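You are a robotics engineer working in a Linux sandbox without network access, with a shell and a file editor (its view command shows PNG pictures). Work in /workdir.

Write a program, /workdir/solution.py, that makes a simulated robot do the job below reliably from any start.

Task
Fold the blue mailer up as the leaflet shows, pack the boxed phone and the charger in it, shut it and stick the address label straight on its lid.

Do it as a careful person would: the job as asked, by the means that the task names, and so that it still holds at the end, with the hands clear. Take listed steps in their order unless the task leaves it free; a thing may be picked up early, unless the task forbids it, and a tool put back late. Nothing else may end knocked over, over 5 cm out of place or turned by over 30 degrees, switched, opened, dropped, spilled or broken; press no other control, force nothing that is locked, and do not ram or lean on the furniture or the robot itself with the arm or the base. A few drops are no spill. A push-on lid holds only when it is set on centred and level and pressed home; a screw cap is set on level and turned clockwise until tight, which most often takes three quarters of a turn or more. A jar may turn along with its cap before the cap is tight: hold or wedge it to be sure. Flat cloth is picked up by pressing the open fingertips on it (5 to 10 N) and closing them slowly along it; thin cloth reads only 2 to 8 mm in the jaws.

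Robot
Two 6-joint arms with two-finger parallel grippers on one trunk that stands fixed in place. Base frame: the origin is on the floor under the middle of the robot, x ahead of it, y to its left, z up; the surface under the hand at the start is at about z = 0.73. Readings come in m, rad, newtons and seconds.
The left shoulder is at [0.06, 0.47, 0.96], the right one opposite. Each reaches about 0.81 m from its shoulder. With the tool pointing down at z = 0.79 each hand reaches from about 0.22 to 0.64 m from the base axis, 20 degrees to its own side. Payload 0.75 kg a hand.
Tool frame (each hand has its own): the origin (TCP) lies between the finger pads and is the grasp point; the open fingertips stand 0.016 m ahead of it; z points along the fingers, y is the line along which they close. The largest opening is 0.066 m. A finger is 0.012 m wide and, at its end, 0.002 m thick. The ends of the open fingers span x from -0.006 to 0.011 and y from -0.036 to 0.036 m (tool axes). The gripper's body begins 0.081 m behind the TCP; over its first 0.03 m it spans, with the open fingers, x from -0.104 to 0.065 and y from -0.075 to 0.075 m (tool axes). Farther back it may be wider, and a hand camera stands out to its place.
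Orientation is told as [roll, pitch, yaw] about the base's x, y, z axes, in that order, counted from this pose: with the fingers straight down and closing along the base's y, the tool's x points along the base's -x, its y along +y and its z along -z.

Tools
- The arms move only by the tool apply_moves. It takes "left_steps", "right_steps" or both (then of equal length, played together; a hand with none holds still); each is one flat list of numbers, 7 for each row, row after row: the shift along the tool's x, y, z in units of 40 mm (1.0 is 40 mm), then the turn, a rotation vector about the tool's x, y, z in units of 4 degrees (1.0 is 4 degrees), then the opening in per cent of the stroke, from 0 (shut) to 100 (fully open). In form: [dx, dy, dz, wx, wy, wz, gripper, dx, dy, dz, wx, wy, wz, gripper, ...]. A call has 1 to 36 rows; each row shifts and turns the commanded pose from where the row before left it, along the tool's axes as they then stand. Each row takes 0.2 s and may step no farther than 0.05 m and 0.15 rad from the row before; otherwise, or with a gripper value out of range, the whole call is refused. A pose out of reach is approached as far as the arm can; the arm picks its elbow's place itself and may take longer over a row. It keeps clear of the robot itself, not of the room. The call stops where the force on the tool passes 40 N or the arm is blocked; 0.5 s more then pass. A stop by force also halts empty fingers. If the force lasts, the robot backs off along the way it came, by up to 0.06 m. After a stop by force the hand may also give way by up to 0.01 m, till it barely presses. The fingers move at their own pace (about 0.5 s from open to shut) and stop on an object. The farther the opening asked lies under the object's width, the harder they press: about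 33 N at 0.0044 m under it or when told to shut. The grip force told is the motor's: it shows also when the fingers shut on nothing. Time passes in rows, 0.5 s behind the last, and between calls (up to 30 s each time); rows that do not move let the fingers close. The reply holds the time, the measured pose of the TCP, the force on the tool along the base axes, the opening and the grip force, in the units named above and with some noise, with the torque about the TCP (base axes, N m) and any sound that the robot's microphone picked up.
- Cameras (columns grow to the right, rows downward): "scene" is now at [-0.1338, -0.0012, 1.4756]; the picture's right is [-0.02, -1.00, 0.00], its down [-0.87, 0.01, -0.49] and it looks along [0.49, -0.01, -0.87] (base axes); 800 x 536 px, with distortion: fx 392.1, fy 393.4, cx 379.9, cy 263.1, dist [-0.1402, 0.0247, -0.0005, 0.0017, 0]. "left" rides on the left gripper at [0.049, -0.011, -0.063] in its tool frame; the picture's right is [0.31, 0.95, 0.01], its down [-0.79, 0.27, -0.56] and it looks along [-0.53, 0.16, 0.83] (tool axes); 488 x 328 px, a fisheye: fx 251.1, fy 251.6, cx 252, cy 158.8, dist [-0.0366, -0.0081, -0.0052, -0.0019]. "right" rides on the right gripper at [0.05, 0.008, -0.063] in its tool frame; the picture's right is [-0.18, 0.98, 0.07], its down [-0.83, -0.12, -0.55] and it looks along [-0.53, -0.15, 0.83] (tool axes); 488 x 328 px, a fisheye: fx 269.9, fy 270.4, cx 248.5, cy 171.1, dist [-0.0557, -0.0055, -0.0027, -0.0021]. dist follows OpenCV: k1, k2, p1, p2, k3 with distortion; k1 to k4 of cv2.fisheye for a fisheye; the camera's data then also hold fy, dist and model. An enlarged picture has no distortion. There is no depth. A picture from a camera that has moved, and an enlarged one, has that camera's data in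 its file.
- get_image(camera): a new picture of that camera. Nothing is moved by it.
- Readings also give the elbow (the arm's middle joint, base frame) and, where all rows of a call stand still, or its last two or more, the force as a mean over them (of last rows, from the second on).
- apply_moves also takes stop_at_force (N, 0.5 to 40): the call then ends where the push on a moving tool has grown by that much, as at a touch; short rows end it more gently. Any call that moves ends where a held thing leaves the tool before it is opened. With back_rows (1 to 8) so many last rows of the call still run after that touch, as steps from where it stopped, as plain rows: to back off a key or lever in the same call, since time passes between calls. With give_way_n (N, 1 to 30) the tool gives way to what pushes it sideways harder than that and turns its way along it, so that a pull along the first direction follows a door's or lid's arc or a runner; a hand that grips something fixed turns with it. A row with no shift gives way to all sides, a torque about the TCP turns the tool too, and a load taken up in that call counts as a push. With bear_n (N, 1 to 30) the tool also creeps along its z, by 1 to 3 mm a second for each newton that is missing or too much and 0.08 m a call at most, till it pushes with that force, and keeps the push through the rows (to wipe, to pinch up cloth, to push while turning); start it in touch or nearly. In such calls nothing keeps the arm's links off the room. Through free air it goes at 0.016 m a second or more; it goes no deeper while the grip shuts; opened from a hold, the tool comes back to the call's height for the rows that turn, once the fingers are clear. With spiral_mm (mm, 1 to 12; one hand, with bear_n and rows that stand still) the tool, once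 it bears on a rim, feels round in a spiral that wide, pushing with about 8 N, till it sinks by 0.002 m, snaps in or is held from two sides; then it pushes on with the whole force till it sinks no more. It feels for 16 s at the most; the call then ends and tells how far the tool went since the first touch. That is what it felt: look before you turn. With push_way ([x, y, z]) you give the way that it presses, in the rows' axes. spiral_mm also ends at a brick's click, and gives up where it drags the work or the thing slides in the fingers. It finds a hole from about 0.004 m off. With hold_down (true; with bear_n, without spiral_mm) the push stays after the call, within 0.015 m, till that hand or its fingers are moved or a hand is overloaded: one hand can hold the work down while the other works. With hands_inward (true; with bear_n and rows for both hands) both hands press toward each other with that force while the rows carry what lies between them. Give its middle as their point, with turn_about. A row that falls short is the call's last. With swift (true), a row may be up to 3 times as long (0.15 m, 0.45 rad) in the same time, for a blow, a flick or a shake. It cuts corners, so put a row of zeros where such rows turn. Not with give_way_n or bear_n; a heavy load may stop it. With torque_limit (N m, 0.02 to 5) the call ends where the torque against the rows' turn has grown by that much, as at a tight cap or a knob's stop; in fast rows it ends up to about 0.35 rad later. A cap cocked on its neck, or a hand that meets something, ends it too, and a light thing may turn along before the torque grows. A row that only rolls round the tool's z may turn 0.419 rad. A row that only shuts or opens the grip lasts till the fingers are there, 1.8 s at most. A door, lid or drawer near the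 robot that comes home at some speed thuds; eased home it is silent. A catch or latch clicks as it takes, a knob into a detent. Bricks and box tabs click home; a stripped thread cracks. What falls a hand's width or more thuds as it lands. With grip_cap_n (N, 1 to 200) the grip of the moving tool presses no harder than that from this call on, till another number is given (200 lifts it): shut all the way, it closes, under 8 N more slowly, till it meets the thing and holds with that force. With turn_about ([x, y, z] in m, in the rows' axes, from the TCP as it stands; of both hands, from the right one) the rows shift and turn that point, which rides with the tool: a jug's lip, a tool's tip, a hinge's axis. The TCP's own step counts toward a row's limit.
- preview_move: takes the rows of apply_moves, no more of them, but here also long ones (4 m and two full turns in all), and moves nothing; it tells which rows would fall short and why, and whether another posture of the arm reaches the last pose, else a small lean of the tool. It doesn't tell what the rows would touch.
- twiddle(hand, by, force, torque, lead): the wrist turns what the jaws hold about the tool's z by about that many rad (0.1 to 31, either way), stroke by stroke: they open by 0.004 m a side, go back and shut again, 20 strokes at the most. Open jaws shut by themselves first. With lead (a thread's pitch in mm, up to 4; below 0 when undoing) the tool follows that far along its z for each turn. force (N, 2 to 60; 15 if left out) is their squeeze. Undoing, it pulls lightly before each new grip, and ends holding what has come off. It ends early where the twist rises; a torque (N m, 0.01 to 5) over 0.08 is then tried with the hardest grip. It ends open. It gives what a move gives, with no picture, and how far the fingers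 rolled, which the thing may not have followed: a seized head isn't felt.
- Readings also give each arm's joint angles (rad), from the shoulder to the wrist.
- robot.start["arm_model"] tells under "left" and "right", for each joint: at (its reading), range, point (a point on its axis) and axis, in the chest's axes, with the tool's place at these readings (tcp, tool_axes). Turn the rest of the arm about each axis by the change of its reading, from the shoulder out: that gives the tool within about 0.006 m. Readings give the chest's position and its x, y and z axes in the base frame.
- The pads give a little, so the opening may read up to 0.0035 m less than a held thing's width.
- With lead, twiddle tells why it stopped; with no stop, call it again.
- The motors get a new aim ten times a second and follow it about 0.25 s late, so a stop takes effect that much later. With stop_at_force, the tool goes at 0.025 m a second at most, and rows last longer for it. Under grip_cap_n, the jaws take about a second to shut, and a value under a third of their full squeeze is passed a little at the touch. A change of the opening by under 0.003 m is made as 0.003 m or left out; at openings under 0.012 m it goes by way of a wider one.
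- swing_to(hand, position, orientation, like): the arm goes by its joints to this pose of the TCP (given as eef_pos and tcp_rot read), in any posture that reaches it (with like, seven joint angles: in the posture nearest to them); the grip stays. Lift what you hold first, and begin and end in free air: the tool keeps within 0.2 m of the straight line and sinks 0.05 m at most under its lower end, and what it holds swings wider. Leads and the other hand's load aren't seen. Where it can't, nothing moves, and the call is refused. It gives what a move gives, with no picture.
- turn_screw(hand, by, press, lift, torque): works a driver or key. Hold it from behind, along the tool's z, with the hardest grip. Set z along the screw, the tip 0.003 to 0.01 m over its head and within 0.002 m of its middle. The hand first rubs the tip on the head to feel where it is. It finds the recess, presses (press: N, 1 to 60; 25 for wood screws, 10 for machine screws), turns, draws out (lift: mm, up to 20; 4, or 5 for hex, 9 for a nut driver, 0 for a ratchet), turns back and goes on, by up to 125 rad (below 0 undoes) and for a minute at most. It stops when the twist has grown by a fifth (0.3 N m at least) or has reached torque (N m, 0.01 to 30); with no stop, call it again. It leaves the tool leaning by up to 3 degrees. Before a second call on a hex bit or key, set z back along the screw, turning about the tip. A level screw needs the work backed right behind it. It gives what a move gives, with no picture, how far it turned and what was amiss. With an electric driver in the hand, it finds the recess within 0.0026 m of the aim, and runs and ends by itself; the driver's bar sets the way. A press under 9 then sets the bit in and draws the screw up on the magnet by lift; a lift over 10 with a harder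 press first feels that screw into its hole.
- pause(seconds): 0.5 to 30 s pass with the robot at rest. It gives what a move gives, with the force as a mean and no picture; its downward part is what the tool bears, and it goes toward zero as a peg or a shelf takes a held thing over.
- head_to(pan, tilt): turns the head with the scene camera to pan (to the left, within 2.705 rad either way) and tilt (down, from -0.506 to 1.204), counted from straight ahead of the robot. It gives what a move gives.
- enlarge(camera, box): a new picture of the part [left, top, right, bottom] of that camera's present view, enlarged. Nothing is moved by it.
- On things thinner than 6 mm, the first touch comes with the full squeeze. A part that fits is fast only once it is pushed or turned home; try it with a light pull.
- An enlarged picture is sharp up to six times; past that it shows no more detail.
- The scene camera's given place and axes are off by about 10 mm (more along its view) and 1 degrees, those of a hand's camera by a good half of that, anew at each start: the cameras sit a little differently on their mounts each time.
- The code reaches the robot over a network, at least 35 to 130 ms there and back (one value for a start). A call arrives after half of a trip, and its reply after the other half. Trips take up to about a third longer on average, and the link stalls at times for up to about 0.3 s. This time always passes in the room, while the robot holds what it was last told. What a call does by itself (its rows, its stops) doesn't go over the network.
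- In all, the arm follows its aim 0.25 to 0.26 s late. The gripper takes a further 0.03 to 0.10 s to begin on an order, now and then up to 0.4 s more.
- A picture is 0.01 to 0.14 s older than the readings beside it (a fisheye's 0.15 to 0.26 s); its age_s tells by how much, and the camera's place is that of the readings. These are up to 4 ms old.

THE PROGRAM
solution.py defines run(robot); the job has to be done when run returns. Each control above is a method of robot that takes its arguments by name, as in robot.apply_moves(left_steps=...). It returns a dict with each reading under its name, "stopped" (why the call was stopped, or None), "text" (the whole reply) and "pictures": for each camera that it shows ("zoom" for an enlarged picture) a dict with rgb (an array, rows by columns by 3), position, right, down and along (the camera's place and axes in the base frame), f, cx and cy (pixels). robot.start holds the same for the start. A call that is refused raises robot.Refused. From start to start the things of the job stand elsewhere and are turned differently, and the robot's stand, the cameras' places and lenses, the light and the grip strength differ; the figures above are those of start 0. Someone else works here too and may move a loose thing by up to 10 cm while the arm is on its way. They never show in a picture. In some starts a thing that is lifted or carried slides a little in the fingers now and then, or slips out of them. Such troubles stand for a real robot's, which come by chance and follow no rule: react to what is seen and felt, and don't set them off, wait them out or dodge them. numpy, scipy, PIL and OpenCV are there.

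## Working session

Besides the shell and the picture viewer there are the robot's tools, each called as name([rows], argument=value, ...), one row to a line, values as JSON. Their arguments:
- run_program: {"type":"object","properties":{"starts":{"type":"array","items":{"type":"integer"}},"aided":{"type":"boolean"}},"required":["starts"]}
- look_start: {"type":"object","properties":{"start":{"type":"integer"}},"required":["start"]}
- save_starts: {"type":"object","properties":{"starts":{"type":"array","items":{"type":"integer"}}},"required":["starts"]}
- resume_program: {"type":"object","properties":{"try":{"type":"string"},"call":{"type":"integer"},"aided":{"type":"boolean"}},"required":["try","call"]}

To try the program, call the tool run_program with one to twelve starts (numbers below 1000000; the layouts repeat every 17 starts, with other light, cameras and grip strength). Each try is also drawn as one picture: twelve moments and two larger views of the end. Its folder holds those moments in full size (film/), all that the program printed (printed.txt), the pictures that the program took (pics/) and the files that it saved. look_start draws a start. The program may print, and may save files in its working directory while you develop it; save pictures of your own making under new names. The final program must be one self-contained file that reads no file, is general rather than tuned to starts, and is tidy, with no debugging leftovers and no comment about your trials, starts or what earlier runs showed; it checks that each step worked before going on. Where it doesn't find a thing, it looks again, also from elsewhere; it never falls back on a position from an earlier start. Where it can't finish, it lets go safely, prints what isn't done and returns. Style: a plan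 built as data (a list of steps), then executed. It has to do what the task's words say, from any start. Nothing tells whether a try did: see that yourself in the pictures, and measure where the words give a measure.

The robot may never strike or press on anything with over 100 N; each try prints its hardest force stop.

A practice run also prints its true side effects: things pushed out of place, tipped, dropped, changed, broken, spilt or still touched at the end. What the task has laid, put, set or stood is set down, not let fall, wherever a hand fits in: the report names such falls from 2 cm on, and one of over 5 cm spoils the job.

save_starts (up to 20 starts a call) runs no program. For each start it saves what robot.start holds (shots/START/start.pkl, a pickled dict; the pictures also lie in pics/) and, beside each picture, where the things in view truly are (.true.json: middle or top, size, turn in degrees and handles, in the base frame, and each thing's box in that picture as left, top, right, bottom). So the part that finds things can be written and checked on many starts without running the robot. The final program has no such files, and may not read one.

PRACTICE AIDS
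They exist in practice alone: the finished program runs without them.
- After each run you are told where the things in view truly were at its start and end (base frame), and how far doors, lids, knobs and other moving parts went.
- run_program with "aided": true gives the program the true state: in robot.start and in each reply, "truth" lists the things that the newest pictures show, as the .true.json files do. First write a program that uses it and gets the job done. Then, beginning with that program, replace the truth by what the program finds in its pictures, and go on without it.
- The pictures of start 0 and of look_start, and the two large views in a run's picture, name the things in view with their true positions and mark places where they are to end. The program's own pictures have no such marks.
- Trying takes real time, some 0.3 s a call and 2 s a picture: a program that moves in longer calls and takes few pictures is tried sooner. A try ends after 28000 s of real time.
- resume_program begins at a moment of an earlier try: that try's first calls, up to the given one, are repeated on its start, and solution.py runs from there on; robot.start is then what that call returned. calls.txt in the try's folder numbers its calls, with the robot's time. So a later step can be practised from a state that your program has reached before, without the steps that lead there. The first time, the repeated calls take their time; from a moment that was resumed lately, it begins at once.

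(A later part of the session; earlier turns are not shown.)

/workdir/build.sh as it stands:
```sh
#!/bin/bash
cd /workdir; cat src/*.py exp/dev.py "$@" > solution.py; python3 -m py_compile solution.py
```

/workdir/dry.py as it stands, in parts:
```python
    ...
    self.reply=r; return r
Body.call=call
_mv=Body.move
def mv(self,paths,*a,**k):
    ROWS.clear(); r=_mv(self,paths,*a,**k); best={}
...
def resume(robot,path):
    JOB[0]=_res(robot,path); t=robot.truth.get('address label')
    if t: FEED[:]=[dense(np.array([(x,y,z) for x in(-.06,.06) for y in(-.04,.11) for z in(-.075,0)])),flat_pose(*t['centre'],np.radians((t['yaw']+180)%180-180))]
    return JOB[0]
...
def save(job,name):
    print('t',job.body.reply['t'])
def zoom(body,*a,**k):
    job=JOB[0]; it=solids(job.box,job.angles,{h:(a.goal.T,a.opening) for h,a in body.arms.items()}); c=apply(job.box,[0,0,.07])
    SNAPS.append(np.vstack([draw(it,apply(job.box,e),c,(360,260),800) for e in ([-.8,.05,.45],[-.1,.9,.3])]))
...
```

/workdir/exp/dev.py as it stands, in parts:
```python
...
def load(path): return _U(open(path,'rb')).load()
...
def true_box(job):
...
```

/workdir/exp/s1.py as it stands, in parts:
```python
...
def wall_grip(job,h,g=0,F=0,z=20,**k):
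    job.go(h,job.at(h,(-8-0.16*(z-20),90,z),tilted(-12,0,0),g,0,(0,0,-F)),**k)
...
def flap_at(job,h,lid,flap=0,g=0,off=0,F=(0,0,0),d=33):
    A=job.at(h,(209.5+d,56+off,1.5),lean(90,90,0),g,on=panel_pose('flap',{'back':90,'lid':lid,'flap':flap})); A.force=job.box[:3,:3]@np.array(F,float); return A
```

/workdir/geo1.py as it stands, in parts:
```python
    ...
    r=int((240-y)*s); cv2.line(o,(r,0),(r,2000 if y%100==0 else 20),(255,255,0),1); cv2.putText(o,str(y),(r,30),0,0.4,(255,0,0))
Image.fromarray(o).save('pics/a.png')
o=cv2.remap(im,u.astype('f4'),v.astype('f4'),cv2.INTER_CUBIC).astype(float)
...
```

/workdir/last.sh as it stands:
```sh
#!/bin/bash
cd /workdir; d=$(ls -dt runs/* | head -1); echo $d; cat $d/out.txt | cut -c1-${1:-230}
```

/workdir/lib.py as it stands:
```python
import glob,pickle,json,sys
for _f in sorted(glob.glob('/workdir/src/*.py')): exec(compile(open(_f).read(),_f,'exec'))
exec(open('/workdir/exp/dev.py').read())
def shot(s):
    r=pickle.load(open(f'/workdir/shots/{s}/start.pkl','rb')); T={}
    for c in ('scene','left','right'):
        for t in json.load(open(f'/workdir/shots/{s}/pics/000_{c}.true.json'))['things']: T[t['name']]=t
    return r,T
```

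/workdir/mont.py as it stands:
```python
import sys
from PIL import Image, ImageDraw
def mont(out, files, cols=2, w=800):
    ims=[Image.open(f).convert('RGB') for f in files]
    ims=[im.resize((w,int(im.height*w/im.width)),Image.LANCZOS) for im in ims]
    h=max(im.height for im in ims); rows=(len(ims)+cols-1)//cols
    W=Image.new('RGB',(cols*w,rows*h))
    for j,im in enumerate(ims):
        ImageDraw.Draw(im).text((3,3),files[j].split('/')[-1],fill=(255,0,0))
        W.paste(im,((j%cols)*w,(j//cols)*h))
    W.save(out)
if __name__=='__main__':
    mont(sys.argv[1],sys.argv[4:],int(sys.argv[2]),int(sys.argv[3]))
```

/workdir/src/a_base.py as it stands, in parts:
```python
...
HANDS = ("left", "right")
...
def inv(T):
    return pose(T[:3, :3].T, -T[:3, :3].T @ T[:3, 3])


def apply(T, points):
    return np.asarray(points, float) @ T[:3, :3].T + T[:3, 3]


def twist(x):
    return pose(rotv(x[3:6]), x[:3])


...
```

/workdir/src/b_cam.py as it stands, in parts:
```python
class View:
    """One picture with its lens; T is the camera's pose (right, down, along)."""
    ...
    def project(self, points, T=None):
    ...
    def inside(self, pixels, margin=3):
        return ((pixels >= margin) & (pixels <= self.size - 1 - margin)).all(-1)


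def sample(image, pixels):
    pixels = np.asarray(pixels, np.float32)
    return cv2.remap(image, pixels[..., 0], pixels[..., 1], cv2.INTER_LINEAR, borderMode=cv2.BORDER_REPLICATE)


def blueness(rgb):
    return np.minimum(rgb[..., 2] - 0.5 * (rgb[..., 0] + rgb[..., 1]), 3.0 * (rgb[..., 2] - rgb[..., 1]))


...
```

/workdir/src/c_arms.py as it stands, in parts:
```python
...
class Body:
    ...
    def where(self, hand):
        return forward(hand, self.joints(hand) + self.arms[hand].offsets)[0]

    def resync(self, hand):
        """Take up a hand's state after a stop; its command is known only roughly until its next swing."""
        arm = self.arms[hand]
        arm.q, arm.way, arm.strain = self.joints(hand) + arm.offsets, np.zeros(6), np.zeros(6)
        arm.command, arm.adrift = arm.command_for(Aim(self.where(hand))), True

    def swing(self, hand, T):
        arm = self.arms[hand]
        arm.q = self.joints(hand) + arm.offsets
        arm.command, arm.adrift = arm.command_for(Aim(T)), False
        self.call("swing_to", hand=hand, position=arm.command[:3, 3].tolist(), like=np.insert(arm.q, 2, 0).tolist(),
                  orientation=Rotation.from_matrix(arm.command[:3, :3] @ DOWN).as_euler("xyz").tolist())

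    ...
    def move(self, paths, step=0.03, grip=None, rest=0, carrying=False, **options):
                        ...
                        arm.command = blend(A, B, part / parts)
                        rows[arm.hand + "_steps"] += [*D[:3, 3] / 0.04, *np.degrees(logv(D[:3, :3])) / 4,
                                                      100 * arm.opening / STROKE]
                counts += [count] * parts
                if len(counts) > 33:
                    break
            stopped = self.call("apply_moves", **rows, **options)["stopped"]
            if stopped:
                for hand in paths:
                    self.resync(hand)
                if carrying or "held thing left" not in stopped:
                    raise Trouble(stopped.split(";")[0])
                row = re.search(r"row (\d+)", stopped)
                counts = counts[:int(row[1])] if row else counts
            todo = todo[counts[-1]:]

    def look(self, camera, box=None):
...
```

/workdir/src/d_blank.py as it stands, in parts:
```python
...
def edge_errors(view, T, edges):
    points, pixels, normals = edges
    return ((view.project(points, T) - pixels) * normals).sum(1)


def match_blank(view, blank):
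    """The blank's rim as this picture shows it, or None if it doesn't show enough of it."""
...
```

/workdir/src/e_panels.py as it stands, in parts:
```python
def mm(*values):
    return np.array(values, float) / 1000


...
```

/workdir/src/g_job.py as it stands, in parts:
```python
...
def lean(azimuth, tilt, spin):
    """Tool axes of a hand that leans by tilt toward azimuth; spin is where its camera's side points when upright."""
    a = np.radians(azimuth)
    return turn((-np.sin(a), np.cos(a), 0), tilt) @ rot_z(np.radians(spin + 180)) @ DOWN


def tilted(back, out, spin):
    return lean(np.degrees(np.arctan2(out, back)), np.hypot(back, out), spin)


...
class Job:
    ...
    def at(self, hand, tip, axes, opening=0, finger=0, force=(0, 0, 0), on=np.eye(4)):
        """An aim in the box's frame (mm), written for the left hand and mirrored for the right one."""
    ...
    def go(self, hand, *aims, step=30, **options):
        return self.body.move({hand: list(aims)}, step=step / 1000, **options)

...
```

resume_program(try="040_start8", call=235, aided=true)

```text
start 8: the program ran to its end; ended at 583 s after 36 calls; force stops 0; side effects: post box flap is still touched; picture: runs/042_start8/film.png
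truly, at the start (base frame, m): blue mailer middle [0.338, 0.002, 0.728], turned -83.0 degrees; boxed phone middle [0.522, 0.42, 0.735], turned -39.0 degrees; blue mailer inside top [0.342, 0.002, 0.73], turned -83.0 degrees; charger middle [0.52, 0.267, 0.736], turned -76.0 degrees; address label middle [0.505, -0.302, 0.802], turned -90.0 degrees; blue mailer left inner wall middle [0.315, 0.188, 0.728], turned to -0.0 degrees (shut 90.0, open 0.0); blue mailer left wall top middle [0.319, 0.156, 0.728], turned to -0.0 degrees (shut 90.0, open 0.0); blue mailer left outer wall middle [0.323, 0.124, 0.728], turned to -0.0 degrees (shut 90.0, open 0.0); blue mailer left back ear middle [0.403, 0.123, 0.728], turned to 0.0 degrees (shut 90.0, open 0.0); blue mailer left lid wing middle [0.484, 0.124, 0.728], turned to 0.0 degrees (shut 90.0, open 0.0); blue mailer left front ear middle [0.245, 0.103, 0.728], turned to -0.0 degrees (shut 90.0, open 0.0); blue mailer back wall middle [0.418, 0.012, 0.728], turned to -0.0 degrees (shut 90.0, open 0.0); blue mailer right front ear middle [0.273, -0.12, 0.728], turned to -0.0 degrees (shut 90.0, open 0.0); blue mailer front wall middle [0.258, -0.008, 0.728], turned to 0.0 degrees (shut 90.0, open 0.0); blue mailer right outer wall middle [0.353, -0.12, 0.728], turned to -0.0 degrees (shut 90.0, open 0.0); blue mailer lid middle [0.497, 0.021, 0.728], turned to -0.0 degrees (shut 90.0, open 0.0)
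truly, at the end (base frame, m): blue mailer middle [0.363, 0.042, 0.731], turned -90.0 degrees; boxed phone middle [0.522, 0.42, 0.735], turned -39.0 degrees; blue mailer inside top [0.367, 0.042, 0.733], turned -90.0 degrees; charger middle [0.52, 0.267, 0.736], turned -76.0 degrees; address label middle [0.505, -0.302, 0.802], turned -90.0 degrees; blue mailer tuck flap middle [0.482, 0.041, 0.903], turned to -3.5 degrees (shut 90.0, open 0.0); blue mailer right lid wing middle [0.446, -0.062, 0.836], turned to 0.3 degrees (shut 90.0, open 0.0); blue mailer lid middle [0.446, 0.042, 0.836], turned to -19.1 degrees (shut 90.0, open 0.0); blue mailer right back ear middle [0.397, -0.049, 0.764], turned to 89.2 degrees (shut 90.0, open 0.0); blue mailer right inner wall middle [0.361, -0.06, 0.792], turned to 57.5 degrees (shut 90.0, open 0.0); blue mailer back wall middle [0.419, 0.042, 0.763], turned to 79.5 degrees (shut 90.0, open 0.0); blue mailer left wall top middle [0.36, 0.17, 0.782], turned to 49.2 degrees (shut 90.0, open 0.0); blue mailer right wall top middle [0.362, -0.088, 0.78], turned to 53.7 degrees (shut 90.0, open 0.0); blue mailer left lid wing middle [0.444, 0.145, 0.837], turned to 1.6 degrees (shut 90.0, open 0.0); blue mailer left inner wall middle [0.36, 0.142, 0.791], turned to 65.3 degrees (shut 90.0, open 0.0); blue mailer right outer wall middle [0.363, -0.071, 0.753], turned to 50.9 degrees (shut 90.0, open 0.0)
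truly, parts that move: blue mailer left inner wall turns from 90 (shut) to 0 (open) degrees: -0 at the start, -0 to 110.7 on the way, 65.3 at the end; blue mailer left wall top turns from 90 (shut) to 0 (open) degrees: -0 at the start, -0 to 72.9 on the way, 49.2 at the end; blue mailer left outer wall turns from 90 (shut) to 0 (open) degrees: -0 at the start, -0 to 90.4 on the way, 52 at the end; blue mailer left back ear turns from 90 (shut) to 0 (open) degrees: 0 at the start, 0 to 89.9 on the way, 88.4 at the end; blue mailer left lid wing turns from 90 (shut) to 0 (open) degrees: 0 at the start, 0 to 1.6 on the way, 1.6 at the end; blue mailer left front ear turns from 90 (shut) to 0 (open) degrees: -0 at the start, -0 to 90 on the way, 87.9 at the end; blue mailer back wall turns from 90 (shut) to 0 (open) degrees: -0 at the start, -0 to 89.9 on the way, 79.5 at the end; blue mailer right front ear turns from 90 (shut) to 0 (open) degrees: -0 at the start, -0 to 90.6 on the way, 87.6 at the end
```

```bash
cd /workdir; cat > show.sh <<'EOF'
#!/bin/bash
cd /workdir; ./last.sh $3; d=$(ls -dt runs/* | head -1); python3 mont.py pics/m.png ${2:-3} $((1500/${2:-3})) $(ls $d/pics/*.png | tail -${1:-3})
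EOF
chmod +x show.sh; ./show.sh 3
```

```text
runs/042_start8
#235 0  L tip[-7.8 88.9 21.5] e[-0.   2.6  2. ] F[-4  2 21] R tip[ -23.3 -164.8   69.3] e[-1.1  0.5 -2.6] F[ 3  4 -3] FW 85 BW 89 LID 2 Lfe 90 Lbe 90 Low 90 Lwt 71 Liw 109 Lwg 2 Rfe 90 Row 6 Rwt 1 Riw 0 Rwg 0 | [0.359, 0.037, 0.72
#237 on [ -18 -218    0] e[ 0.1 -5.3 -3.3] F[ -4 -11   2] q5 0.4 g0.0 5/1/0/?/?/89 [0.359, 0.037, 0.728] y1 t0
#238 (16, 38, 18) [ -17 -194   49] e[0.8 0.5 1.1] F[ 0 -4 -2] q5 0.5 g0.0 11/24/19/90/?/89 [0.359, 0.037, 0.728] y1 t0
#239 (32, 50, 18) [ -18 -158   77] e[0.1 3.3 1.3] F[ 2 -2 -2] q5 0.6 g0.0 24/41/20/90/?/89 [0.359, 0.037, 0.728] y1 t0
#240 (72, 48, 18) [-20 -85  97] e[-2.   4.1  1.8] F[-2 -5  1] q5 0.8 g0.0 68/44/17/90/?/89 [0.359, 0.037, 0.728] y0 t0
#242 45 [-20 -63  94] e[-4.4  0.3 -1.5] F[-4 -5  1] q5 0.8 g0.0 82/43/16/90/89/89 [0.359, 0.037, 0.728] y0 t0
#243 65 [-18 -52  82] e[-3.8  0.8 -0.4] F[1 1 3] q5 0.4 g59.4 90/46/17/91/91/89 [0.359, 0.037, 0.728] y0 t0
#244 75 [-16 -50  73] e[-2.4 -0.  -3. ] F[-3 -6  2] q5 0.4 g50.4 91/58/17/91/91/89 [0.359, 0.037, 0.728] y0 t0
#246 90 [-16 -47  59] e[-2.9 -0.4 -5.4] F[-1 -4  3] q5 0.5 g50.8 90/77/17/91/91/89 [0.359, 0.037, 0.728] y0 t0
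#247 120 [-15 -50  38] e[-4.   1.8 -4.4] F[-3 -5  3] q5 0.8 g43.9 90/95/27/90/91/89 [0.359, 0.037, 0.728] y0 t0
   STOP 248 stopped in row 4 (right hand): the held thing left the tool; the commanded pose is now the measured one
#248 160 [-12 -81  28] e[0. 0. 0.] F[ 0 -3  0] q5 0.8 g21.6 90/96/62/90/91/89 [0.36, 0.039, 0.728] y1 t0
#250 175 [-10 -75  28] e[-1.7  6.8  6.9] F[-4 -3 19] q5 0.8 g18.7 90/92/69/90/91/89 [0.36, 0.039, 0.728] y1 t0
#250 1  L tip[-6.9 90.9 21.2] e[0.8 4.5 1.6] F[ 0  1 -2] R tip[-12.  -81.8  27.6] e[-1.7  6.8  6.8] F[-4 -3 19] FW 85 BW 89 LID 2 Lfe 90 Lbe 90 Low 90 Lwt 72 Liw 108 Rfe 90 Rbe 91 Row 90 Rwt 92 Riw 69 Rwg 0 | [0.36, 0.039, 0.728] 
#252 low [ -9 -82  16] e[-2.6  7.8  5.1] F[-2  3 10] q5 0.8 g25.6 89/95/67/89/85 [0.36, 0.039, 0.728] y1 t0
#253 hard [ -5 -86  18] e[1.7 3.5 6.2] F[ 0  1 -2] q5 0.8 g8.3 90/69/111/88/85 [0.363, 0.04, 0.729] y2 t1
#254 open [ -4 -84  19] e[2.5 5.9 6.7] F[ 2  5 -1] q5 0.8 g24.5 89/71/96/88/85 [0.363, 0.04, 0.729] y2 t0
#258 side  L tip[-7.8 89.1 21.5] e[-0.1  3.7  1.9] F[0 0 3] R tip[ -14.4 -151.6  148.9] e[-0.8 -0.6 -1.2] F[ 3  3 -2] FW 85 BW 88 LID 2 Lfe 90 Lbe 90 Low 90 Lwt 72 Liw 109 Lwg 2 Rwt 54 Riw 58 Rwg 0 | [0.359, 0.038, 0.729] y1 t0
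CHECKPOINT sides call 258 t 554.5
#261 pinch [ 54 -56 191] e[ 2.1  0.  -1.3] F[-4 -3  2] q5 1.2 g1.8 2/0/88 [0.36, 0.038, 0.728] y1 t0
#263 -20 [ 98 -55 185] e[1.7 0.7 1. ] F[-5 -3  3] q5 1.2 g1.8 -7/-4/81 [0.361, 0.038, 0.729] y1 t0
#264 -40 [138 -56 167] e[1.3 0.2 5. ] F[-5 -2  5] q5 1.2 g1.8 -25/-5/81 [0.361, 0.038, 0.728] y1 t0
#265 -60 [169 -57 134] e[ 3.2 -0.8  7.1] F[-4 -2  5] q5 1.2 g1.8 -45/-5/81 [0.36, 0.039, 0.728] y1 t0
#266 -32 [125 -57 173] e[ 3.7 -1.   1. ] F[6 2 0] q5 1.2 g1.8 -20/-2/81 [0.36, 0.038, 0.728] y1 t0
#271 back  L tip[-62.3 241.  163.1] e[ 3.2 -2.9 12.6] F[ 4 -3 -1] R tip[120.2 -58.1 178.4] e[2.8 0.7 7.7] F[4 1 1] BW 80 LID -19 TF -3 Low 52 Lwt 49 Liw 65 Lwg 2 Rbe 89 Row 51 Rwt 54 Riw 58 Rwg 0 | [0.363, 0.042, 0.731] y0 t2
CHECKPOINT back call 271 t 583.0
```

View /workdir/pics/m.png

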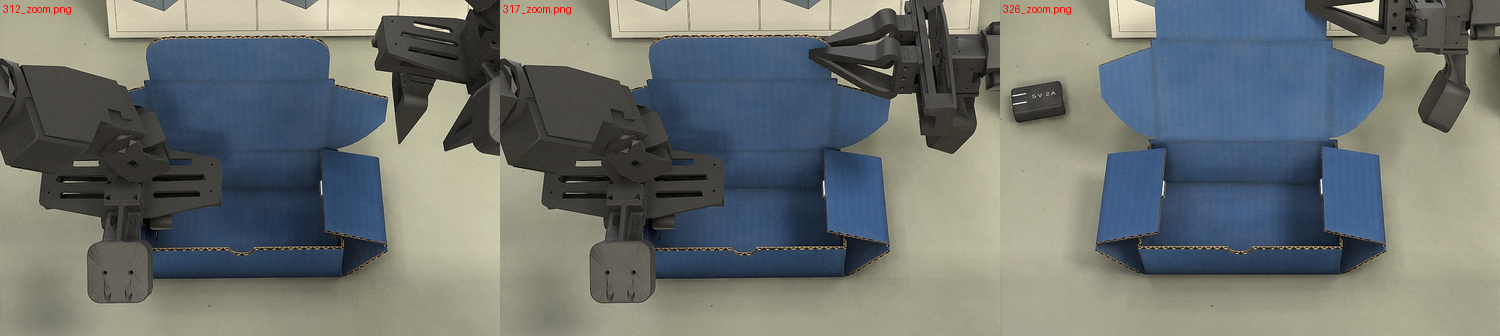

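```bash
cd /workdir; python3 - <<'EOF'
s=open('src/c_arms.py').read()
s=s.replace('''                for hand in paths:
                    self.resync(hand)
                if carrying''','''                for hand in HANDS:
                    self.resync(hand)
                if carrying''')
open('src/c_arms.py','w').write(s)
EOF
cat > exp/e26.py <<'EOF'
def main(robot):
    job=resume(robot,'042_start8/ck_back.pkl'); body=job.body; h,o=HANDS
    body.swing(h,body.arms[h].goal.T)
    zoom(body,job.box,(0,0.08,0.03),0.07); zoom(body,job.box,(0,-0.08,0.03),0.07)
    job.go(h,job.at(h,(-40,150,150),lean(80,15,200),66),job.at(h,(0,0,110),lean(80,15,270),66),rest=2); body.look(h)
    job.go(h,job.at(h,(0,-10,55),lean(90,35,270),50),step=15,rest=2); body.look(h)
    job.go(h,job.at(h,(0,0,110),lean(80,15,270),50),job.at(h,(0,0,110),lean(80,15,180),50),job.at(h,(0,0,110),lean(80,15,90),50),job.at(h,(0,-30,25),lean(90,25,90),40),step=15,rest=2); v=body.look(h)
    u=v.project(apply(job.box,mm(0,-86,3))); body.look(h,[u[0]-60,u[1]-40,u[0]+60,u[1]+40])
EOF
python3 dry.py exp/s1.py exp/e26.py | awk '!s[$1$2$3]++'; ./build.sh exp/s1.py exp/e26.py; ls runs/018_start8/pics | head -50 | tr '\n' ' '
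```

```text
000_left.json 000_left.png 000_right.json 000_right.png 000_scene.json 000_scene.png 004_scene.json 004_scene.png 005_zoom.json 005_zoom.png 007_left.json 007_left.png 008_right.json 008_right.png 011_left.json 011_left.png 012_right.json 012_right.png 014_left.json 014_left.png 015_right.json 015_right.png 018_left.json 018_left.png 019_right.json 019_right.png 021_left.json 021_left.png 022_right.json 022_right.png 025_left.json 025_left.png 026_right.json 026_right.png 028_left.json 028_left.png 029_right.json 029_right.png 032_left.json 032_left.png 033_right.json 033_right.png 059_zoom.json 059_zoom.png 069_zoom.json 069_zoom.png Traceback (most recent call last):
  File "/workdir/dry.py", line 76, in <module>
    try: main(Dry())
         ~~~~^^^^^^^
  File "exp/e26.py", line 5, in main
    job.go(h,job.at(h,(-40,150,150),lean(80,15,200),66),job.at(h,(0,0,110),lean(80,15,270),66),rest=2); body.look(h)
                                                                                                        ~~~~~~~~~^^^
  File "/workdir/src/c_arms.py", line 190, in look
    view = View(self.robot.get_image(camera=camera)["pictures"][camera])
                ^^^^^^^^^^^^^^^^^^^^
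AttributeError: 'Dry' object has no attribute 'get_image'
```

```bash
cd /workdir; python3 - <<'EOF'
s=open('dry.py').read()
s=s.replace("Body.call=call\n","Body.call=call\nBody.look=lambda self,*a:self.wide\n")
open('dry.py','w').write(s)
EOF
python3 dry.py exp/s1.py exp/e26.py | awk '!s[$1$2$3]++'
```

```text
  main:7 l body 7(lcam/left inner)
```

resume_program(try="042_start8", call=271, aided=true)

```text
start 8: the program ran to its end; ended at 604 s after 11 calls; force stops 0; side effects: post box flap is still touched; picture: runs/043_start8/film.png
truly, at the start (base frame, m): blue mailer middle [0.338, 0.002, 0.728], turned -83.0 degrees; boxed phone middle [0.522, 0.42, 0.735], turned -39.0 degrees; blue mailer inside top [0.342, 0.002, 0.73], turned -83.0 degrees; charger middle [0.52, 0.267, 0.736], turned -76.0 degrees; address label middle [0.505, -0.302, 0.802], turned -90.0 degrees; blue mailer left inner wall middle [0.315, 0.188, 0.728], turned to -0.0 degrees (shut 90.0, open 0.0); blue mailer left wall top middle [0.319, 0.156, 0.728], turned to -0.0 degrees (shut 90.0, open 0.0); blue mailer left outer wall middle [0.323, 0.124, 0.728], turned to -0.0 degrees (shut 90.0, open 0.0); blue mailer left back ear middle [0.403, 0.123, 0.728], turned to 0.0 degrees (shut 90.0, open 0.0); blue mailer left lid wing middle [0.484, 0.124, 0.728], turned to 0.0 degrees (shut 90.0, open 0.0); blue mailer left front ear middle [0.245, 0.103, 0.728], turned to -0.0 degrees (shut 90.0, open 0.0); blue mailer back wall middle [0.418, 0.012, 0.728], turned to -0.0 degrees (shut 90.0, open 0.0); blue mailer right front ear middle [0.273, -0.12, 0.728], turned to -0.0 degrees (shut 90.0, open 0.0); blue mailer front wall middle [0.258, -0.008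, 0.728], turned to 0.0 degrees (shut 90.0, open 0.0); blue mailer right outer wall middle [0.353, -0.12, 0.728], turned to -0.0 degrees (shut 90.0, open 0.0); blue mailer lid middle [0.497, 0.021, 0.728], turned to -0.0 degrees (shut 90.0, open 0.0)
truly, at the end (base frame, m): blue mailer middle [0.362, 0.041, 0.731], turned -90.0 degrees; boxed phone middle [0.522, 0.42, 0.735], turned -39.0 degrees; blue mailer inside top [0.366, 0.041, 0.733], turned -90.0 degrees; charger middle [0.52, 0.267, 0.736], turned -76.0 degrees; address label middle [0.505, -0.302, 0.802], turned -90.0 degrees; blue mailer front wall middle [0.307, 0.041, 0.758], turned to 84.7 degrees (shut 90.0, open 0.0); blue mailer back wall middle [0.418, 0.042, 0.763], turned to 79.2 degrees (shut 90.0, open 0.0); blue mailer tuck flap middle [0.482, 0.041, 0.903], turned to -3.2 degrees (shut 90.0, open 0.0); blue mailer right back ear middle [0.396, -0.049, 0.764], turned to 89.2 degrees (shut 90.0, open 0.0); blue mailer right front ear middle [0.33, -0.05, 0.759], turned to 87.6 degrees (shut 90.0, open 0.0); blue mailer right inner wall middle [0.36, -0.06, 0.792], turned to 57.5 degrees (shut 90.0, open 0.0); blue mailer right lid wing middle [0.446, -0.062, 0.836], turned to 0.3 degrees (shut 90.0, open 0.0); blue mailer right outer wall middle [0.362, -0.071, 0.754], turned to 50.9 degrees (shut 90.0, open 0.0); blue mailer right wall top middle [0.361, -0.088, 0.78], turned to 53.6 degrees (shut 90.0, open 0.0); blue mailer lid middle [0.445, 0.041, 0.836], turned to -19.1 degrees (shut 90.0, open 0.0); blue mailer left front ear middle [0.329, 0.132, 0.76], turned to 87.9 degrees (shut 90.0, open 0.0)
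truly, parts that move: blue mailer left inner wall turns from 90 (shut) to 0 (open) degrees: -0 at the start, -0 to 110.7 on the way, 65.3 at the end; blue mailer left wall top turns from 90 (shut) to 0 (open) degrees: -0 at the start, -0 to 72.3 on the way, 49.2 at the end; blue mailer left outer wall turns from 90 (shut) to 0 (open) degrees: -0 at the start, -0 to 90.1 on the way, 52 at the end; blue mailer left back ear turns from 90 (shut) to 0 (open) degrees: 0 at the start, 0 to 89.6 on the way, 88.3 at the end; blue mailer left lid wing turns from 90 (shut) to 0 (open) degrees: 0 at the start, 0 to 1.6 on the way, 1.6 at the end; blue mailer left front ear turns from 90 (shut) to 0 (open) degrees: -0 at the start, -0 to 89.6 on the way, 87.9 at the end; blue mailer back wall turns from 90 (shut) to 0 (open) degrees: -0 at the start, -0 to 89.5 on the way, 79.2 at the end; blue mailer right front ear turns from 90 (shut) to 0 (open) degrees: -0 at the start, -0 to 90.6 on the way, 87.6 at the end
```

```bash
cd /workdir; ./show.sh 5
```

```text
runs/043_start8
```

View /workdir/pics/m.png

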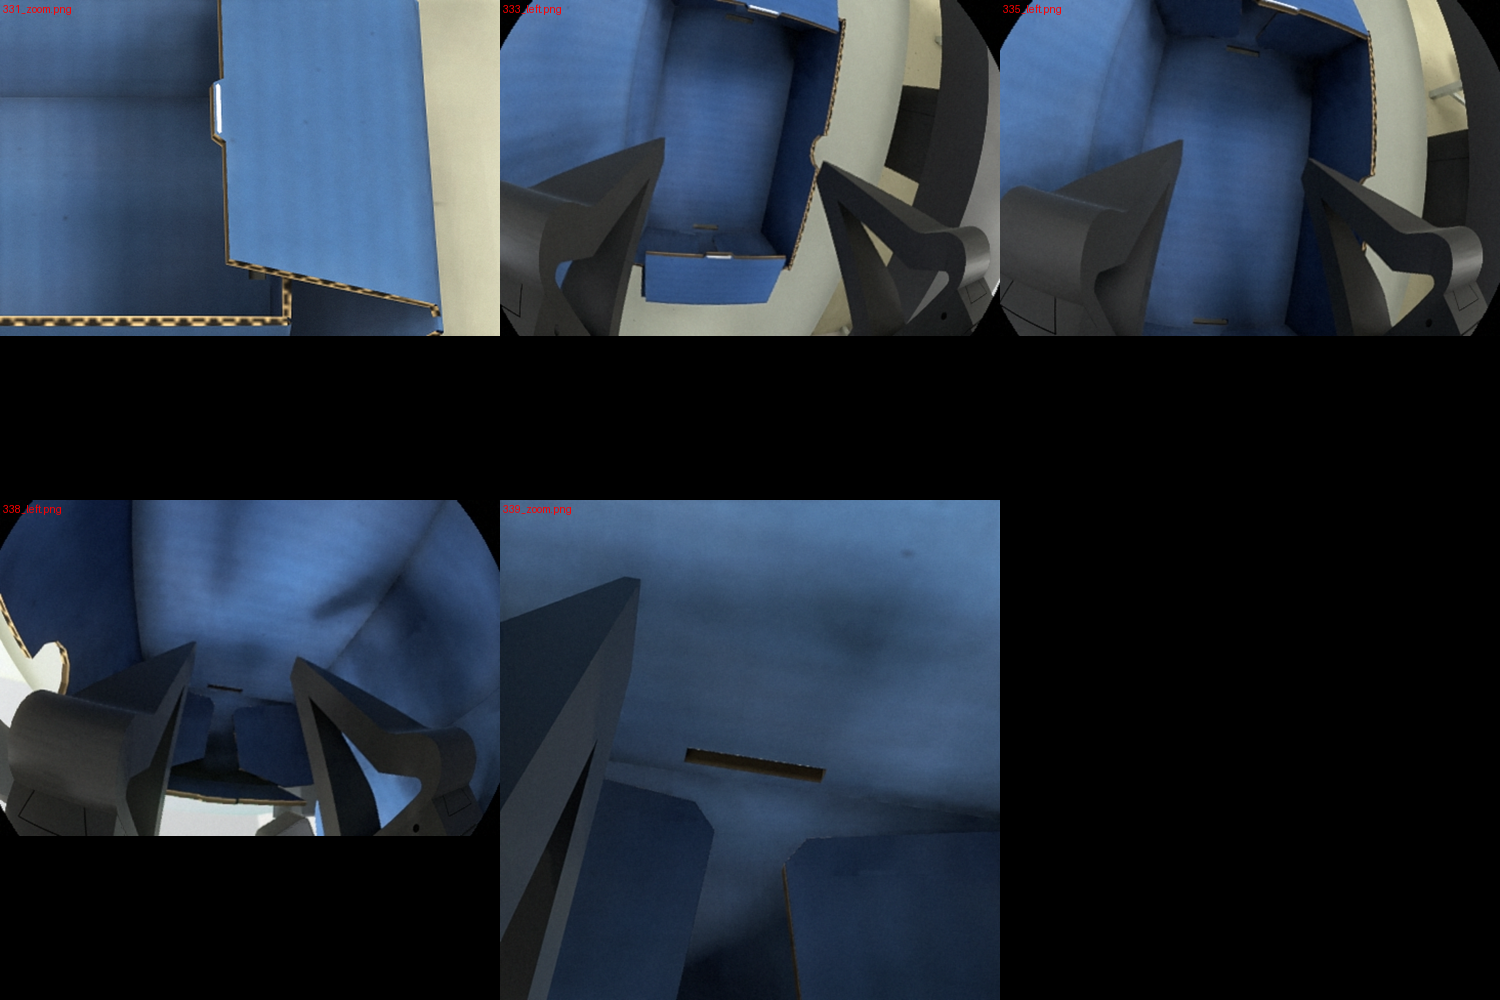

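```bash
cd /workdir; cat lib.py; cat runs/018_start8/pics/011_left.json | head -c 700
```

```text
import glob,pickle,json,sys
for _f in sorted(glob.glob('/workdir/src/*.py')): exec(compile(open(_f).read(),_f,'exec'))
exec(open('/workdir/exp/dev.py').read())
def shot(s):
    r=pickle.load(open(f'/workdir/shots/{s}/start.pkl','rb')); T={}
    for c in ('scene','left','right'):
        for t in json.load(open(f'/workdir/shots/{s}/pics/000_{c}.true.json'))['things']: T[t['name']]=t
    return r,T
{"position": [0.3917, 0.1381, 0.9495], "right": [-0.1388, 0.9745, 0.1759], "down": [0.9835, 0.115, 0.1392], "along": [0.1154, 0.1923, -0.9746], "f": 262.0, "cx": 238.5, "cy": 172.4, "fy": 262.5, "dist": [-0.0352, -0.0197, -0.003, -0.0011], "model": "fisheye", "age_s": 0.245}
```

```bash
cd /workdir; cat >> lib.py <<'EOF'
def pic(path):
    d=json.load(open(path[:-4]+'.json')); d['rgb']=cv2.imread(path)[...,::-1]; return View(d)
EOF
cat > t1.py <<'EOF'
exec(open('lib.py').read())
body,B,_,_=load('runs/018_start8/ck_cal.pkl')
out=[]
for f in sorted(glob.glob('runs/018_start8/pics/0[0-3]*.png'))[4:]:
    v=pic(f); m=match_blank(v,B)
    if m is None: continue
    T=inv(B)@v.T; x=least_squares(lambda x:edge_errors(v,T@twist(x),m),np.zeros(6)).x; T=T@twist(x)
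    for s in (1,-1):
        X,Y=np.meshgrid(np.arange(-15,15,.125),np.arange(76,100,.125)); P=np.stack([X,Y*s,0*X+3],-1)/1000; u=v.project(P,T)
        d=np.linalg.norm(T[:3,3]-mm(0,86*s,0))
        if v.inside(u).all() and (d<0.24 or 'zoom' in f):
            im=sample(v.rgb,u)*1.3
            if blueness(im).mean()<20: continue
            for y in range(80,100,5): im[(y-76)*8,:25]=255; cv2.putText(im,str(y),(0,(y-76)*8-2),0,.35,(255,255,0))
            cv2.putText(im,str(np.round(T[:3,3]*1000*[1,s,1])),(40,12),0,.4,(255,255,0)); out.append(im)
print(len(out)); out=(out+[0*out[0]]*12)[:12]
cv2.imwrite('pics/a.png',np.vstack([np.hstack(out[:6]),np.hstack(out[6:])])[...,::-1])
EOF
python3 t1.py
```

```text
11[ WARN:0@1.670] global loadsave.cpp:1063 imwrite_ Unsupported depth image for selected encoder is fallbacked to CV_8U.
```

View /workdir/pics/a.png

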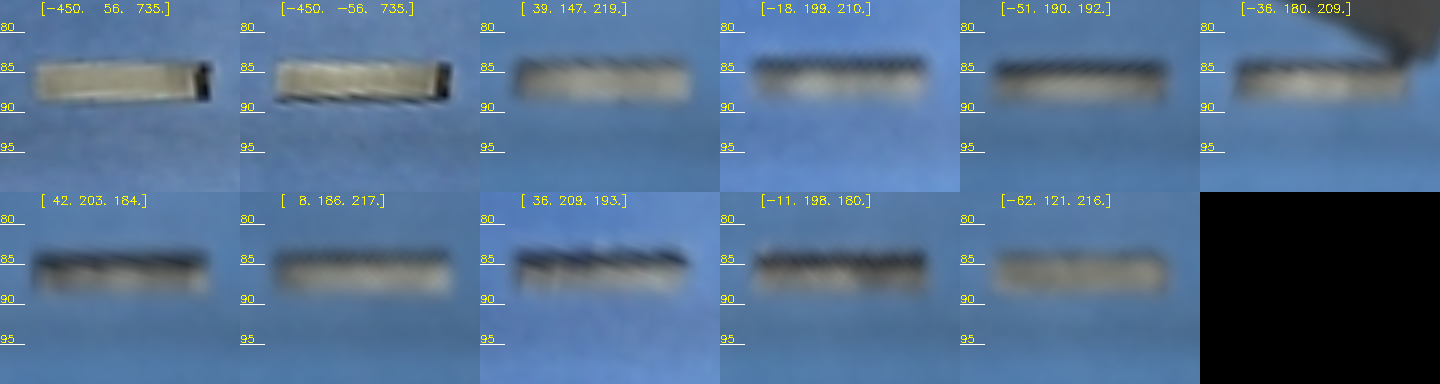

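```bash
cd /workdir; sed -i 's/np.arange(76,100,.125)/np.arange(201,225,.125)/; s/range(80,100,5)/range(205,225,5)/; s/(y-76)/(y-201)/g; s/86\*s/216*s/; s/mean()<20/mean()<5/; s/d<0.24/d<0.3/' t1.py; python3 t1.py 2>/dev/null; python3 - <<'EOF'
import cv2,numpy as np
a=cv2.imread('/workdir/pics/a.png')
import glob
fs=sorted(glob.glob('/workdir/runs/043_start8/pics/*zoom.png')); print(fs)
b=cv2.imread(fs[-2]); print(b.shape); h,w=b.shape[:2]
b=cv2.resize(b[int(.2*h):int(.48*h),int(.36*w):int(.52*w)],(480,560),interpolation=cv2.INTER_CUBIC)
c=cv2.resize(cv2.imread(fs[-3]),(960,560))
cv2.imwrite('/workdir/pics/a.png',np.vstack([a[:192],np.hstack([b,c])]))
EOF
```

```text
9
['/workdir/runs/043_start8/pics/328_zoom.png', '/workdir/runs/043_start8/pics/330_zoom.png', '/workdir/runs/043_start8/pics/331_zoom.png', '/workdir/runs/043_start8/pics/339_zoom.png']
(538, 800, 3)
```

View /workdir/pics/a.png

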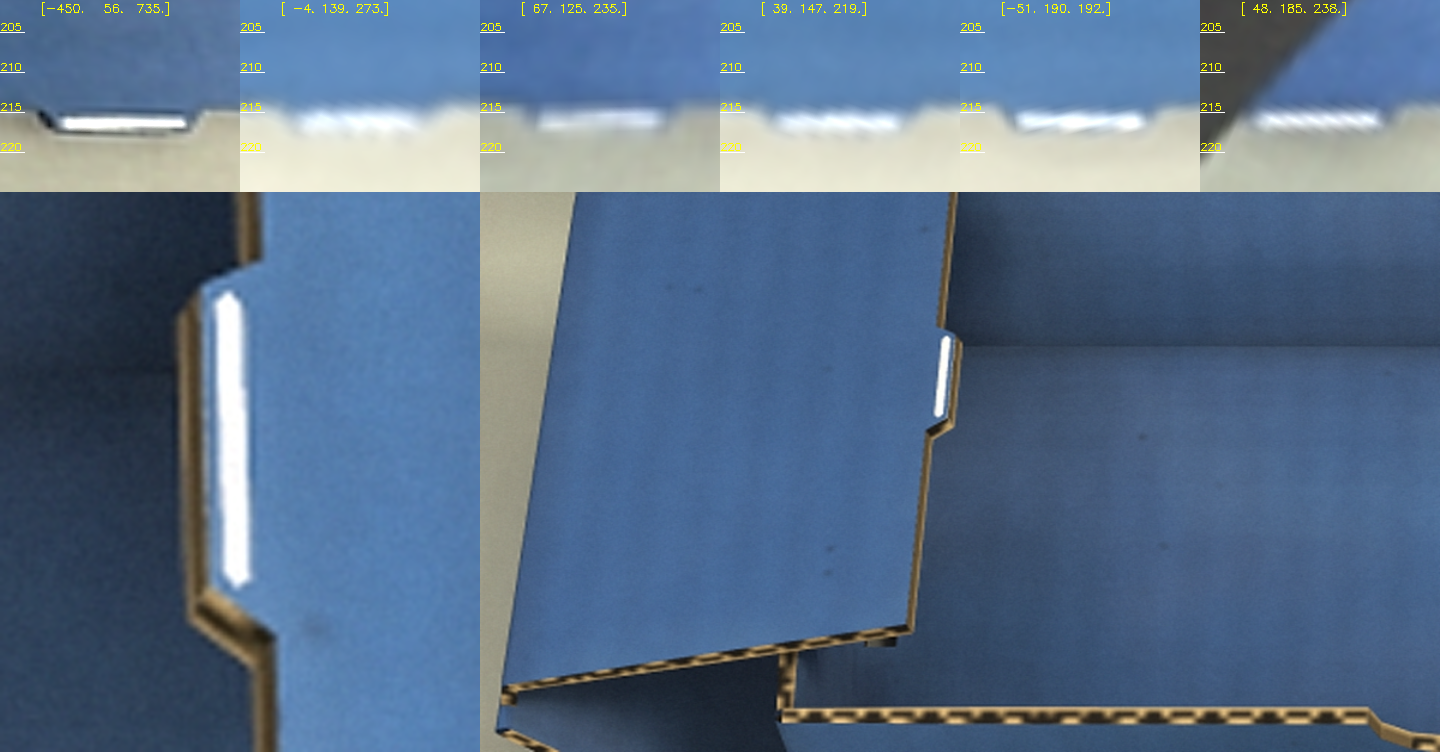

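```bash
cd /workdir; cat > t1.py <<'EOF'
exec(open('lib.py').read())
for ck in ('018_start8/ck_cal.pkl','038_start8/ck_rolled.pkl','039_start8/ck_left.pkl'):
    body,job,_,T=load('runs/'+ck); print(ck, (job if isinstance(job,np.ndarray) else job.box)[:3,3]*1000)
    for n in ('',' left outer wall',' left wall top',' left inner wall'): print('  ',T.get('blue mailer'+n))
print(list(body.reply))
EOF
python3 t1.py; sed -n '198,204p' runs/038_start8/calls.txt | cut -c1-200
```

```text
018_start8/ck_cal.pkl [338.1   1.8 727. ]
   {'name': 'blue mailer', 'centre': [0.338, 0.002, 0.728], 'size': [0.186, 0.103, 0.003], 'yaw': -83.0, 'tilt': 0, 'foot_top_z': [0.727, 0.73]}
   {'name': 'blue mailer left outer wall', 'centre': [0.323, 0.124, 0.728], 'moves': 'turns', 'axis': [0.99, 0.12, 0.0], 'pivot': [0.326, 0.094, 0.728], 'now': -0.0, 'shut_open': [90.0, 0.0]}
   {'name': 'blue mailer left wall top', 'centre': [0.319, 0.156, 0.728], 'moves': 'turns', 'axis': [0.99, 0.12, 0.0], 'pivot': [0.319, 0.153, 0.728], 'now': -0.0, 'shut_open': [90.0, 0.0]}
   {'name': 'blue mailer left inner wall', 'centre': [0.315, 0.188, 0.728], 'handles': [[0.312, 0.209, 0.728]], 'moves': 'turns', 'axis': [0.99, 0.12, 0.0], 'pivot': [0.318, 0.159, 0.728], 'now': -0.0, 'shut_open': [90.0, 0.0]}
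038_start8/ck_rolled.pkl [372.3   4.  727. ]
   {'name': 'blue mailer', 'centre': [0.374, 0.003, 0.728], 'size': [0.186, 0.103, 0.003], 'yaw': -86.0, 'tilt': 0, 'foot_top_z': [0.727, 0.73]}
   {'name': 'blue mailer left outer wall', 'centre': [0.367, 0.097, 0.758], 'moves': 'turns', 'axis': [1.0, 0.07, 0.0], 'pivot': [0.367, 0.096, 0.729], 'now': 88.9, 'shut_open': [90.0, 0.0]}
   {'name': 'blue mailer left wall top', 'centre': [0.368, 0.094, 0.788], 'moves': 'turns', 'axis': [1.0, 0.07, 0.0], 'pivot': [0.367, 0.097, 0.788], 'now': 84.1, 'shut_open': [90.0, 0.0]}
   {'name': 'blue mailer left inner wall', 'centre': [0.368, 0.083, 0.761], 'handles': [[0.369, 0.078, 0.74]], 'moves': 'turns', 'axis': [1.0, 0.07, 0.0], 'pivot': [0.368, 0.09, 0.788], 'now': 82.1, 'shut_open': [90.0, 0.0]}
039_start8/ck_left.pkl [374.3   4.8 727. ]
   {'name': 'blue mailer', 'centre': [0.374, 0.005, 0.729], 'size': [0.186, 0.103, 0.003], 'yaw': -86.0, 'tilt': 0, 'foot_top_z': [0.727, 0.731]}
   {'name': 'blue mailer left outer wall', 'centre': [0.368, 0.098, 0.758], 'moves': 'turns', 'axis': [1.0, 0.07, 0.0], 'pivot': [0.368, 0.098, 0.728], 'now': 90.0, 'shut_open': [90.0, 0.0]}
   {'name': 'blue mailer left wall top', 'centre': [0.368, 0.095, 0.789], 'moves': 'turns', 'axis': [1.0, 0.07, 0.0], 'pivot': [0.368, 0.098, 0.787], 'now': 70.6, 'shut_open': [90.0, 0.0]}
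   {'name': 'blue mailer left inner wall', 'centre': [0.368, 0.092, 0.761], 'handles': [[0.368, 0.092, 0.74]], 'moves': 'turns', 'axis': [1.0, 0.07, 0.0], 'pivot': [0.368, 0.092, 0.79], 'now': 109.5, 'shut_open': [90.0, 0.0]}
['stopped', 'text', 't', 'left_eef_pos', 'left_tcp_rot', 'left_force', 'left_moment', 'left_grip_width', 'left_grip_force', 'left_joint angles', 'left_elbow', 'right_eef_pos', 'right_tcp_rot', 'right_force', 'right_moment', 'right_grip_width', 'right_grip_force', 'right_joint angles', 'right_elbow', "right joints allow a turn about the tool's z of", 'chest position', 'chest axes', 'head pan, tilt', 'truth', 'pictures']
198 462.6 s enlarge
199 463.8 s apply_moves
200 465.6 s apply_moves
201 467.7 s apply_moves
202 469.2 s apply_moves
203 470.8 s apply_moves
204 472.4 s apply_moves
```

```bash
cd /workdir; cat > exp/e26.py <<'EOF'
def fine(job,h,tag):
    f=job.body.robot.fresh; r=job.body.reply; a=job.body.arms[h]; p=apply(inv(job.box)@job.body.where(h),a.goal.at)*1000
    print('#%d'%job.body.robot.n,tag,[f.get('blue mailer %s %s'%(job.side,n),{}).get('now') for n in('outer wall','wall top','inner wall','back ear')],p,np.round(r[h+'_force']),r[h+'_grip_width'],r[h+'_grip_force'],f.get('blue mailer',{}).get('tilt'),[(k,r[k]) for k in r if 'sound' in k or 'hear' in k])
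def main(robot):
    job=resume(robot,'042_start8/ck_back.pkl'); body=job.body; h,o=HANDS; job.side=h; job.touch=['outer','ear','inner','top','flap']
    body.swing(h,body.arms[h].goal.T)
    job.go(o,flap_at(job,o,-12,F=(0,0,-12)),step=10); true_box(job)
    R=tilted(-7,10,0)
    job.go(h,job.at(h,(-40,200,150),lean(80,15,0),66),job.at(h,(-8,150,100),R,66,1 if R[1,1]>0 else -1),job.at(h,(-8,145,30),tilted(-7,30,0),66,1 if R[1,1]>0 else -1))
    job.go(h,job.at(h,(-8,96,40),tilted(-7,20,0),66,1 if R[1,1]>0 else -1),step=6); fine(job,h,'up'); zoom(body,job.box)
    job.go(h,job.at(h,(-8,96,30),tilted(-10,0,0),50,1 if R[1,1]>0 else -1),job.at(h,(-8,96,14),tilted(-12,0,0),26,1 if R[1,1]>0 else -1),step=4); fine(job,h,'down')
    for cap in (5,10,15,22,200):
        wall_grip(job,h,0,0,12,grip={h:0},rest=5,grip_cap_n=cap); fine(job,h,cap)
    wall_grip(job,h,0,24,12,rest=2); fine(job,h,'push')
    for r in (-8,-16,8,0):
        job.go(h,job.at(h,(-7,90,12),tilted(-12,r,0),0,0,(0,0,-20)),step=3,rest=2); fine(job,h,('roll',r))
    for cap in (15,8,4,2):
        wall_grip(job,h,0,14,12,rest=5,grip_cap_n=cap); fine(job,h,cap)
    wall_grip(job,h,0,0,12,rest=3,grip_cap_n=200); fine(job,h,'hard'); save(job,'pinched')
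    for g in (12,15,20): wall_grip(job,h,g,0,12,rest=3); fine(job,h,g)
EOF
python3 dry.py exp/s1.py exp/e26.py 2>&1| awk '!s[$1$2$3]++' | tail -3; ./build.sh exp/s1.py exp/e26.py
```

```text
#296 12 [None, None, None, None] [-6.7 90.  12. ] [ 4. -3. -1.] 0.012 0.2 None []
#297 15 [None, None, None, None] [-6.7 90.  12. ] [ 4. -3. -1.] 0.015 0.2 None []
#298 20 [None, None, None, None] [-6.7 90.  12. ] [ 4. -3. -1.] 0.02 0.2 None []
```

resume_program(try="042_start8", call=271, aided=true)

```text
start 8: the program ran to its end; ended at 655 s after 28 calls; force stops 0; side effects: post box flap is still touched; post box left side is still touched; post box left dust is still touched; post box right inner is still touched; picture: runs/044_start8/film.png
truly, at the start (base frame, m): blue mailer middle [0.338, 0.002, 0.728], turned -83.0 degrees; boxed phone middle [0.522, 0.42, 0.735], turned -39.0 degrees; blue mailer inside top [0.342, 0.002, 0.73], turned -83.0 degrees; charger middle [0.52, 0.267, 0.736], turned -76.0 degrees; address label middle [0.505, -0.302, 0.802], turned -90.0 degrees; blue mailer left inner wall middle [0.315, 0.188, 0.728], turned to -0.0 degrees (shut 90.0, open 0.0); blue mailer left wall top middle [0.319, 0.156, 0.728], turned to -0.0 degrees (shut 90.0, open 0.0); blue mailer left outer wall middle [0.323, 0.124, 0.728], turned to -0.0 degrees (shut 90.0, open 0.0); blue mailer left back ear middle [0.403, 0.123, 0.728], turned to 0.0 degrees (shut 90.0, open 0.0); blue mailer left lid wing middle [0.484, 0.124, 0.728], turned to 0.0 degrees (shut 90.0, open 0.0); blue mailer left front ear middle [0.245, 0.103, 0.728], turned to -0.0 degrees (shut 90.0, open 0.0); blue mailer back wall middle [0.418, 0.012, 0.728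], turned to -0.0 degrees (shut 90.0, open 0.0); blue mailer right front ear middle [0.273, -0.12, 0.728], turned to -0.0 degrees (shut 90.0, open 0.0); blue mailer front wall middle [0.258, -0.008, 0.728], turned to 0.0 degrees (shut 90.0, open 0.0); blue mailer right outer wall middle [0.353, -0.12, 0.728], turned to -0.0 degrees (shut 90.0, open 0.0); blue mailer lid middle [0.497, 0.021, 0.728], turned to -0.0 degrees (shut 90.0, open 0.0)
truly, at the end (base frame, m): blue mailer middle [0.305, -0.092, 0.734], turned -44.0 degrees; boxed phone middle [0.522, 0.42, 0.735], turned -39.0 degrees; blue mailer inside top [0.307, -0.089, 0.736], turned -44.0 degrees; charger middle [0.52, 0.267, 0.736], turned -76.0 degrees; address label middle [0.505, -0.302, 0.802], turned -90.0 degrees; blue mailer tuck flap middle [0.397, 0.018, 0.892], turned to 10.5 degrees (shut 90.0, open 0.0); blue mailer right lid wing middle [0.445, -0.086, 0.836], turned to 0.3 degrees (shut 90.0, open 0.0); blue mailer lid middle [0.371, -0.014, 0.829], turned to -16.7 degrees (shut 90.0, open 0.0); blue mailer left lid wing middle [0.292, 0.046, 0.831], turned to 39.5 degrees (shut 90.0, open 0.0); blue mailer left back ear middle [0.266, 0.001, 0.763], turned to 88.5 degrees (shut 90.0, open 0.0); blue mailer right back ear middle [0.396, -0.124, 0.774], turned to 89.6 degrees (shut 90.0, open 0.0); blue mailer back wall middle [0.346, -0.046, 0.762], turned to 69.7 degrees (shut 90.0, open 0.0); blue mailer right inner wall middle [0.378, -0.163, 0.803], turned to 53.5 degrees (shut 90.0, open 0.0); blue mailer left outer wall middle [0.223, -0.014, 0.751], turned to 52.6 degrees (shut 90.0, open 0.0); blue mailer right wall top middle [0.398, -0.182, 0.789], turned to 54.9 degrees (shut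 90.0, open 0.0); blue mailer left wall top middle [0.21, -0.001, 0.776], turned to 48.0 degrees (shut 90.0, open 0.0)
truly, parts that move: blue mailer left inner wall turns from 90 (shut) to 0 (open) degrees: -0 at the start, -0 to 65.4 on the way, 63.4 at the end; blue mailer left wall top turns from 90 (shut) to 0 (open) degrees: -0 at the start, -0 to 53.2 on the way, 48 at the end; blue mailer left outer wall turns from 90 (shut) to 0 (open) degrees: -0 at the start, -0 to 69.8 on the way, 52.6 at the end; blue mailer left back ear turns from 90 (shut) to 0 (open) degrees: 0 at the start, 0 to 88.5 on the way, 88.5 at the end; blue mailer left lid wing turns from 90 (shut) to 0 (open) degrees: 0 at the start, 0 to 83.5 on the way, 39.5 at the end; blue mailer left front ear turns from 90 (shut) to 0 (open) degrees: -0 at the start, -0 to 119.3 on the way, 96.8 at the end; blue mailer back wall turns from 90 (shut) to 0 (open) degrees: -0 at the start, -0 to 92.7 on the way, 69.7 at the end; blue mailer right front ear turns from 90 (shut) to 0 (open) degrees: -0 at the start, -0 to -0 on the way, -0 at the end
```

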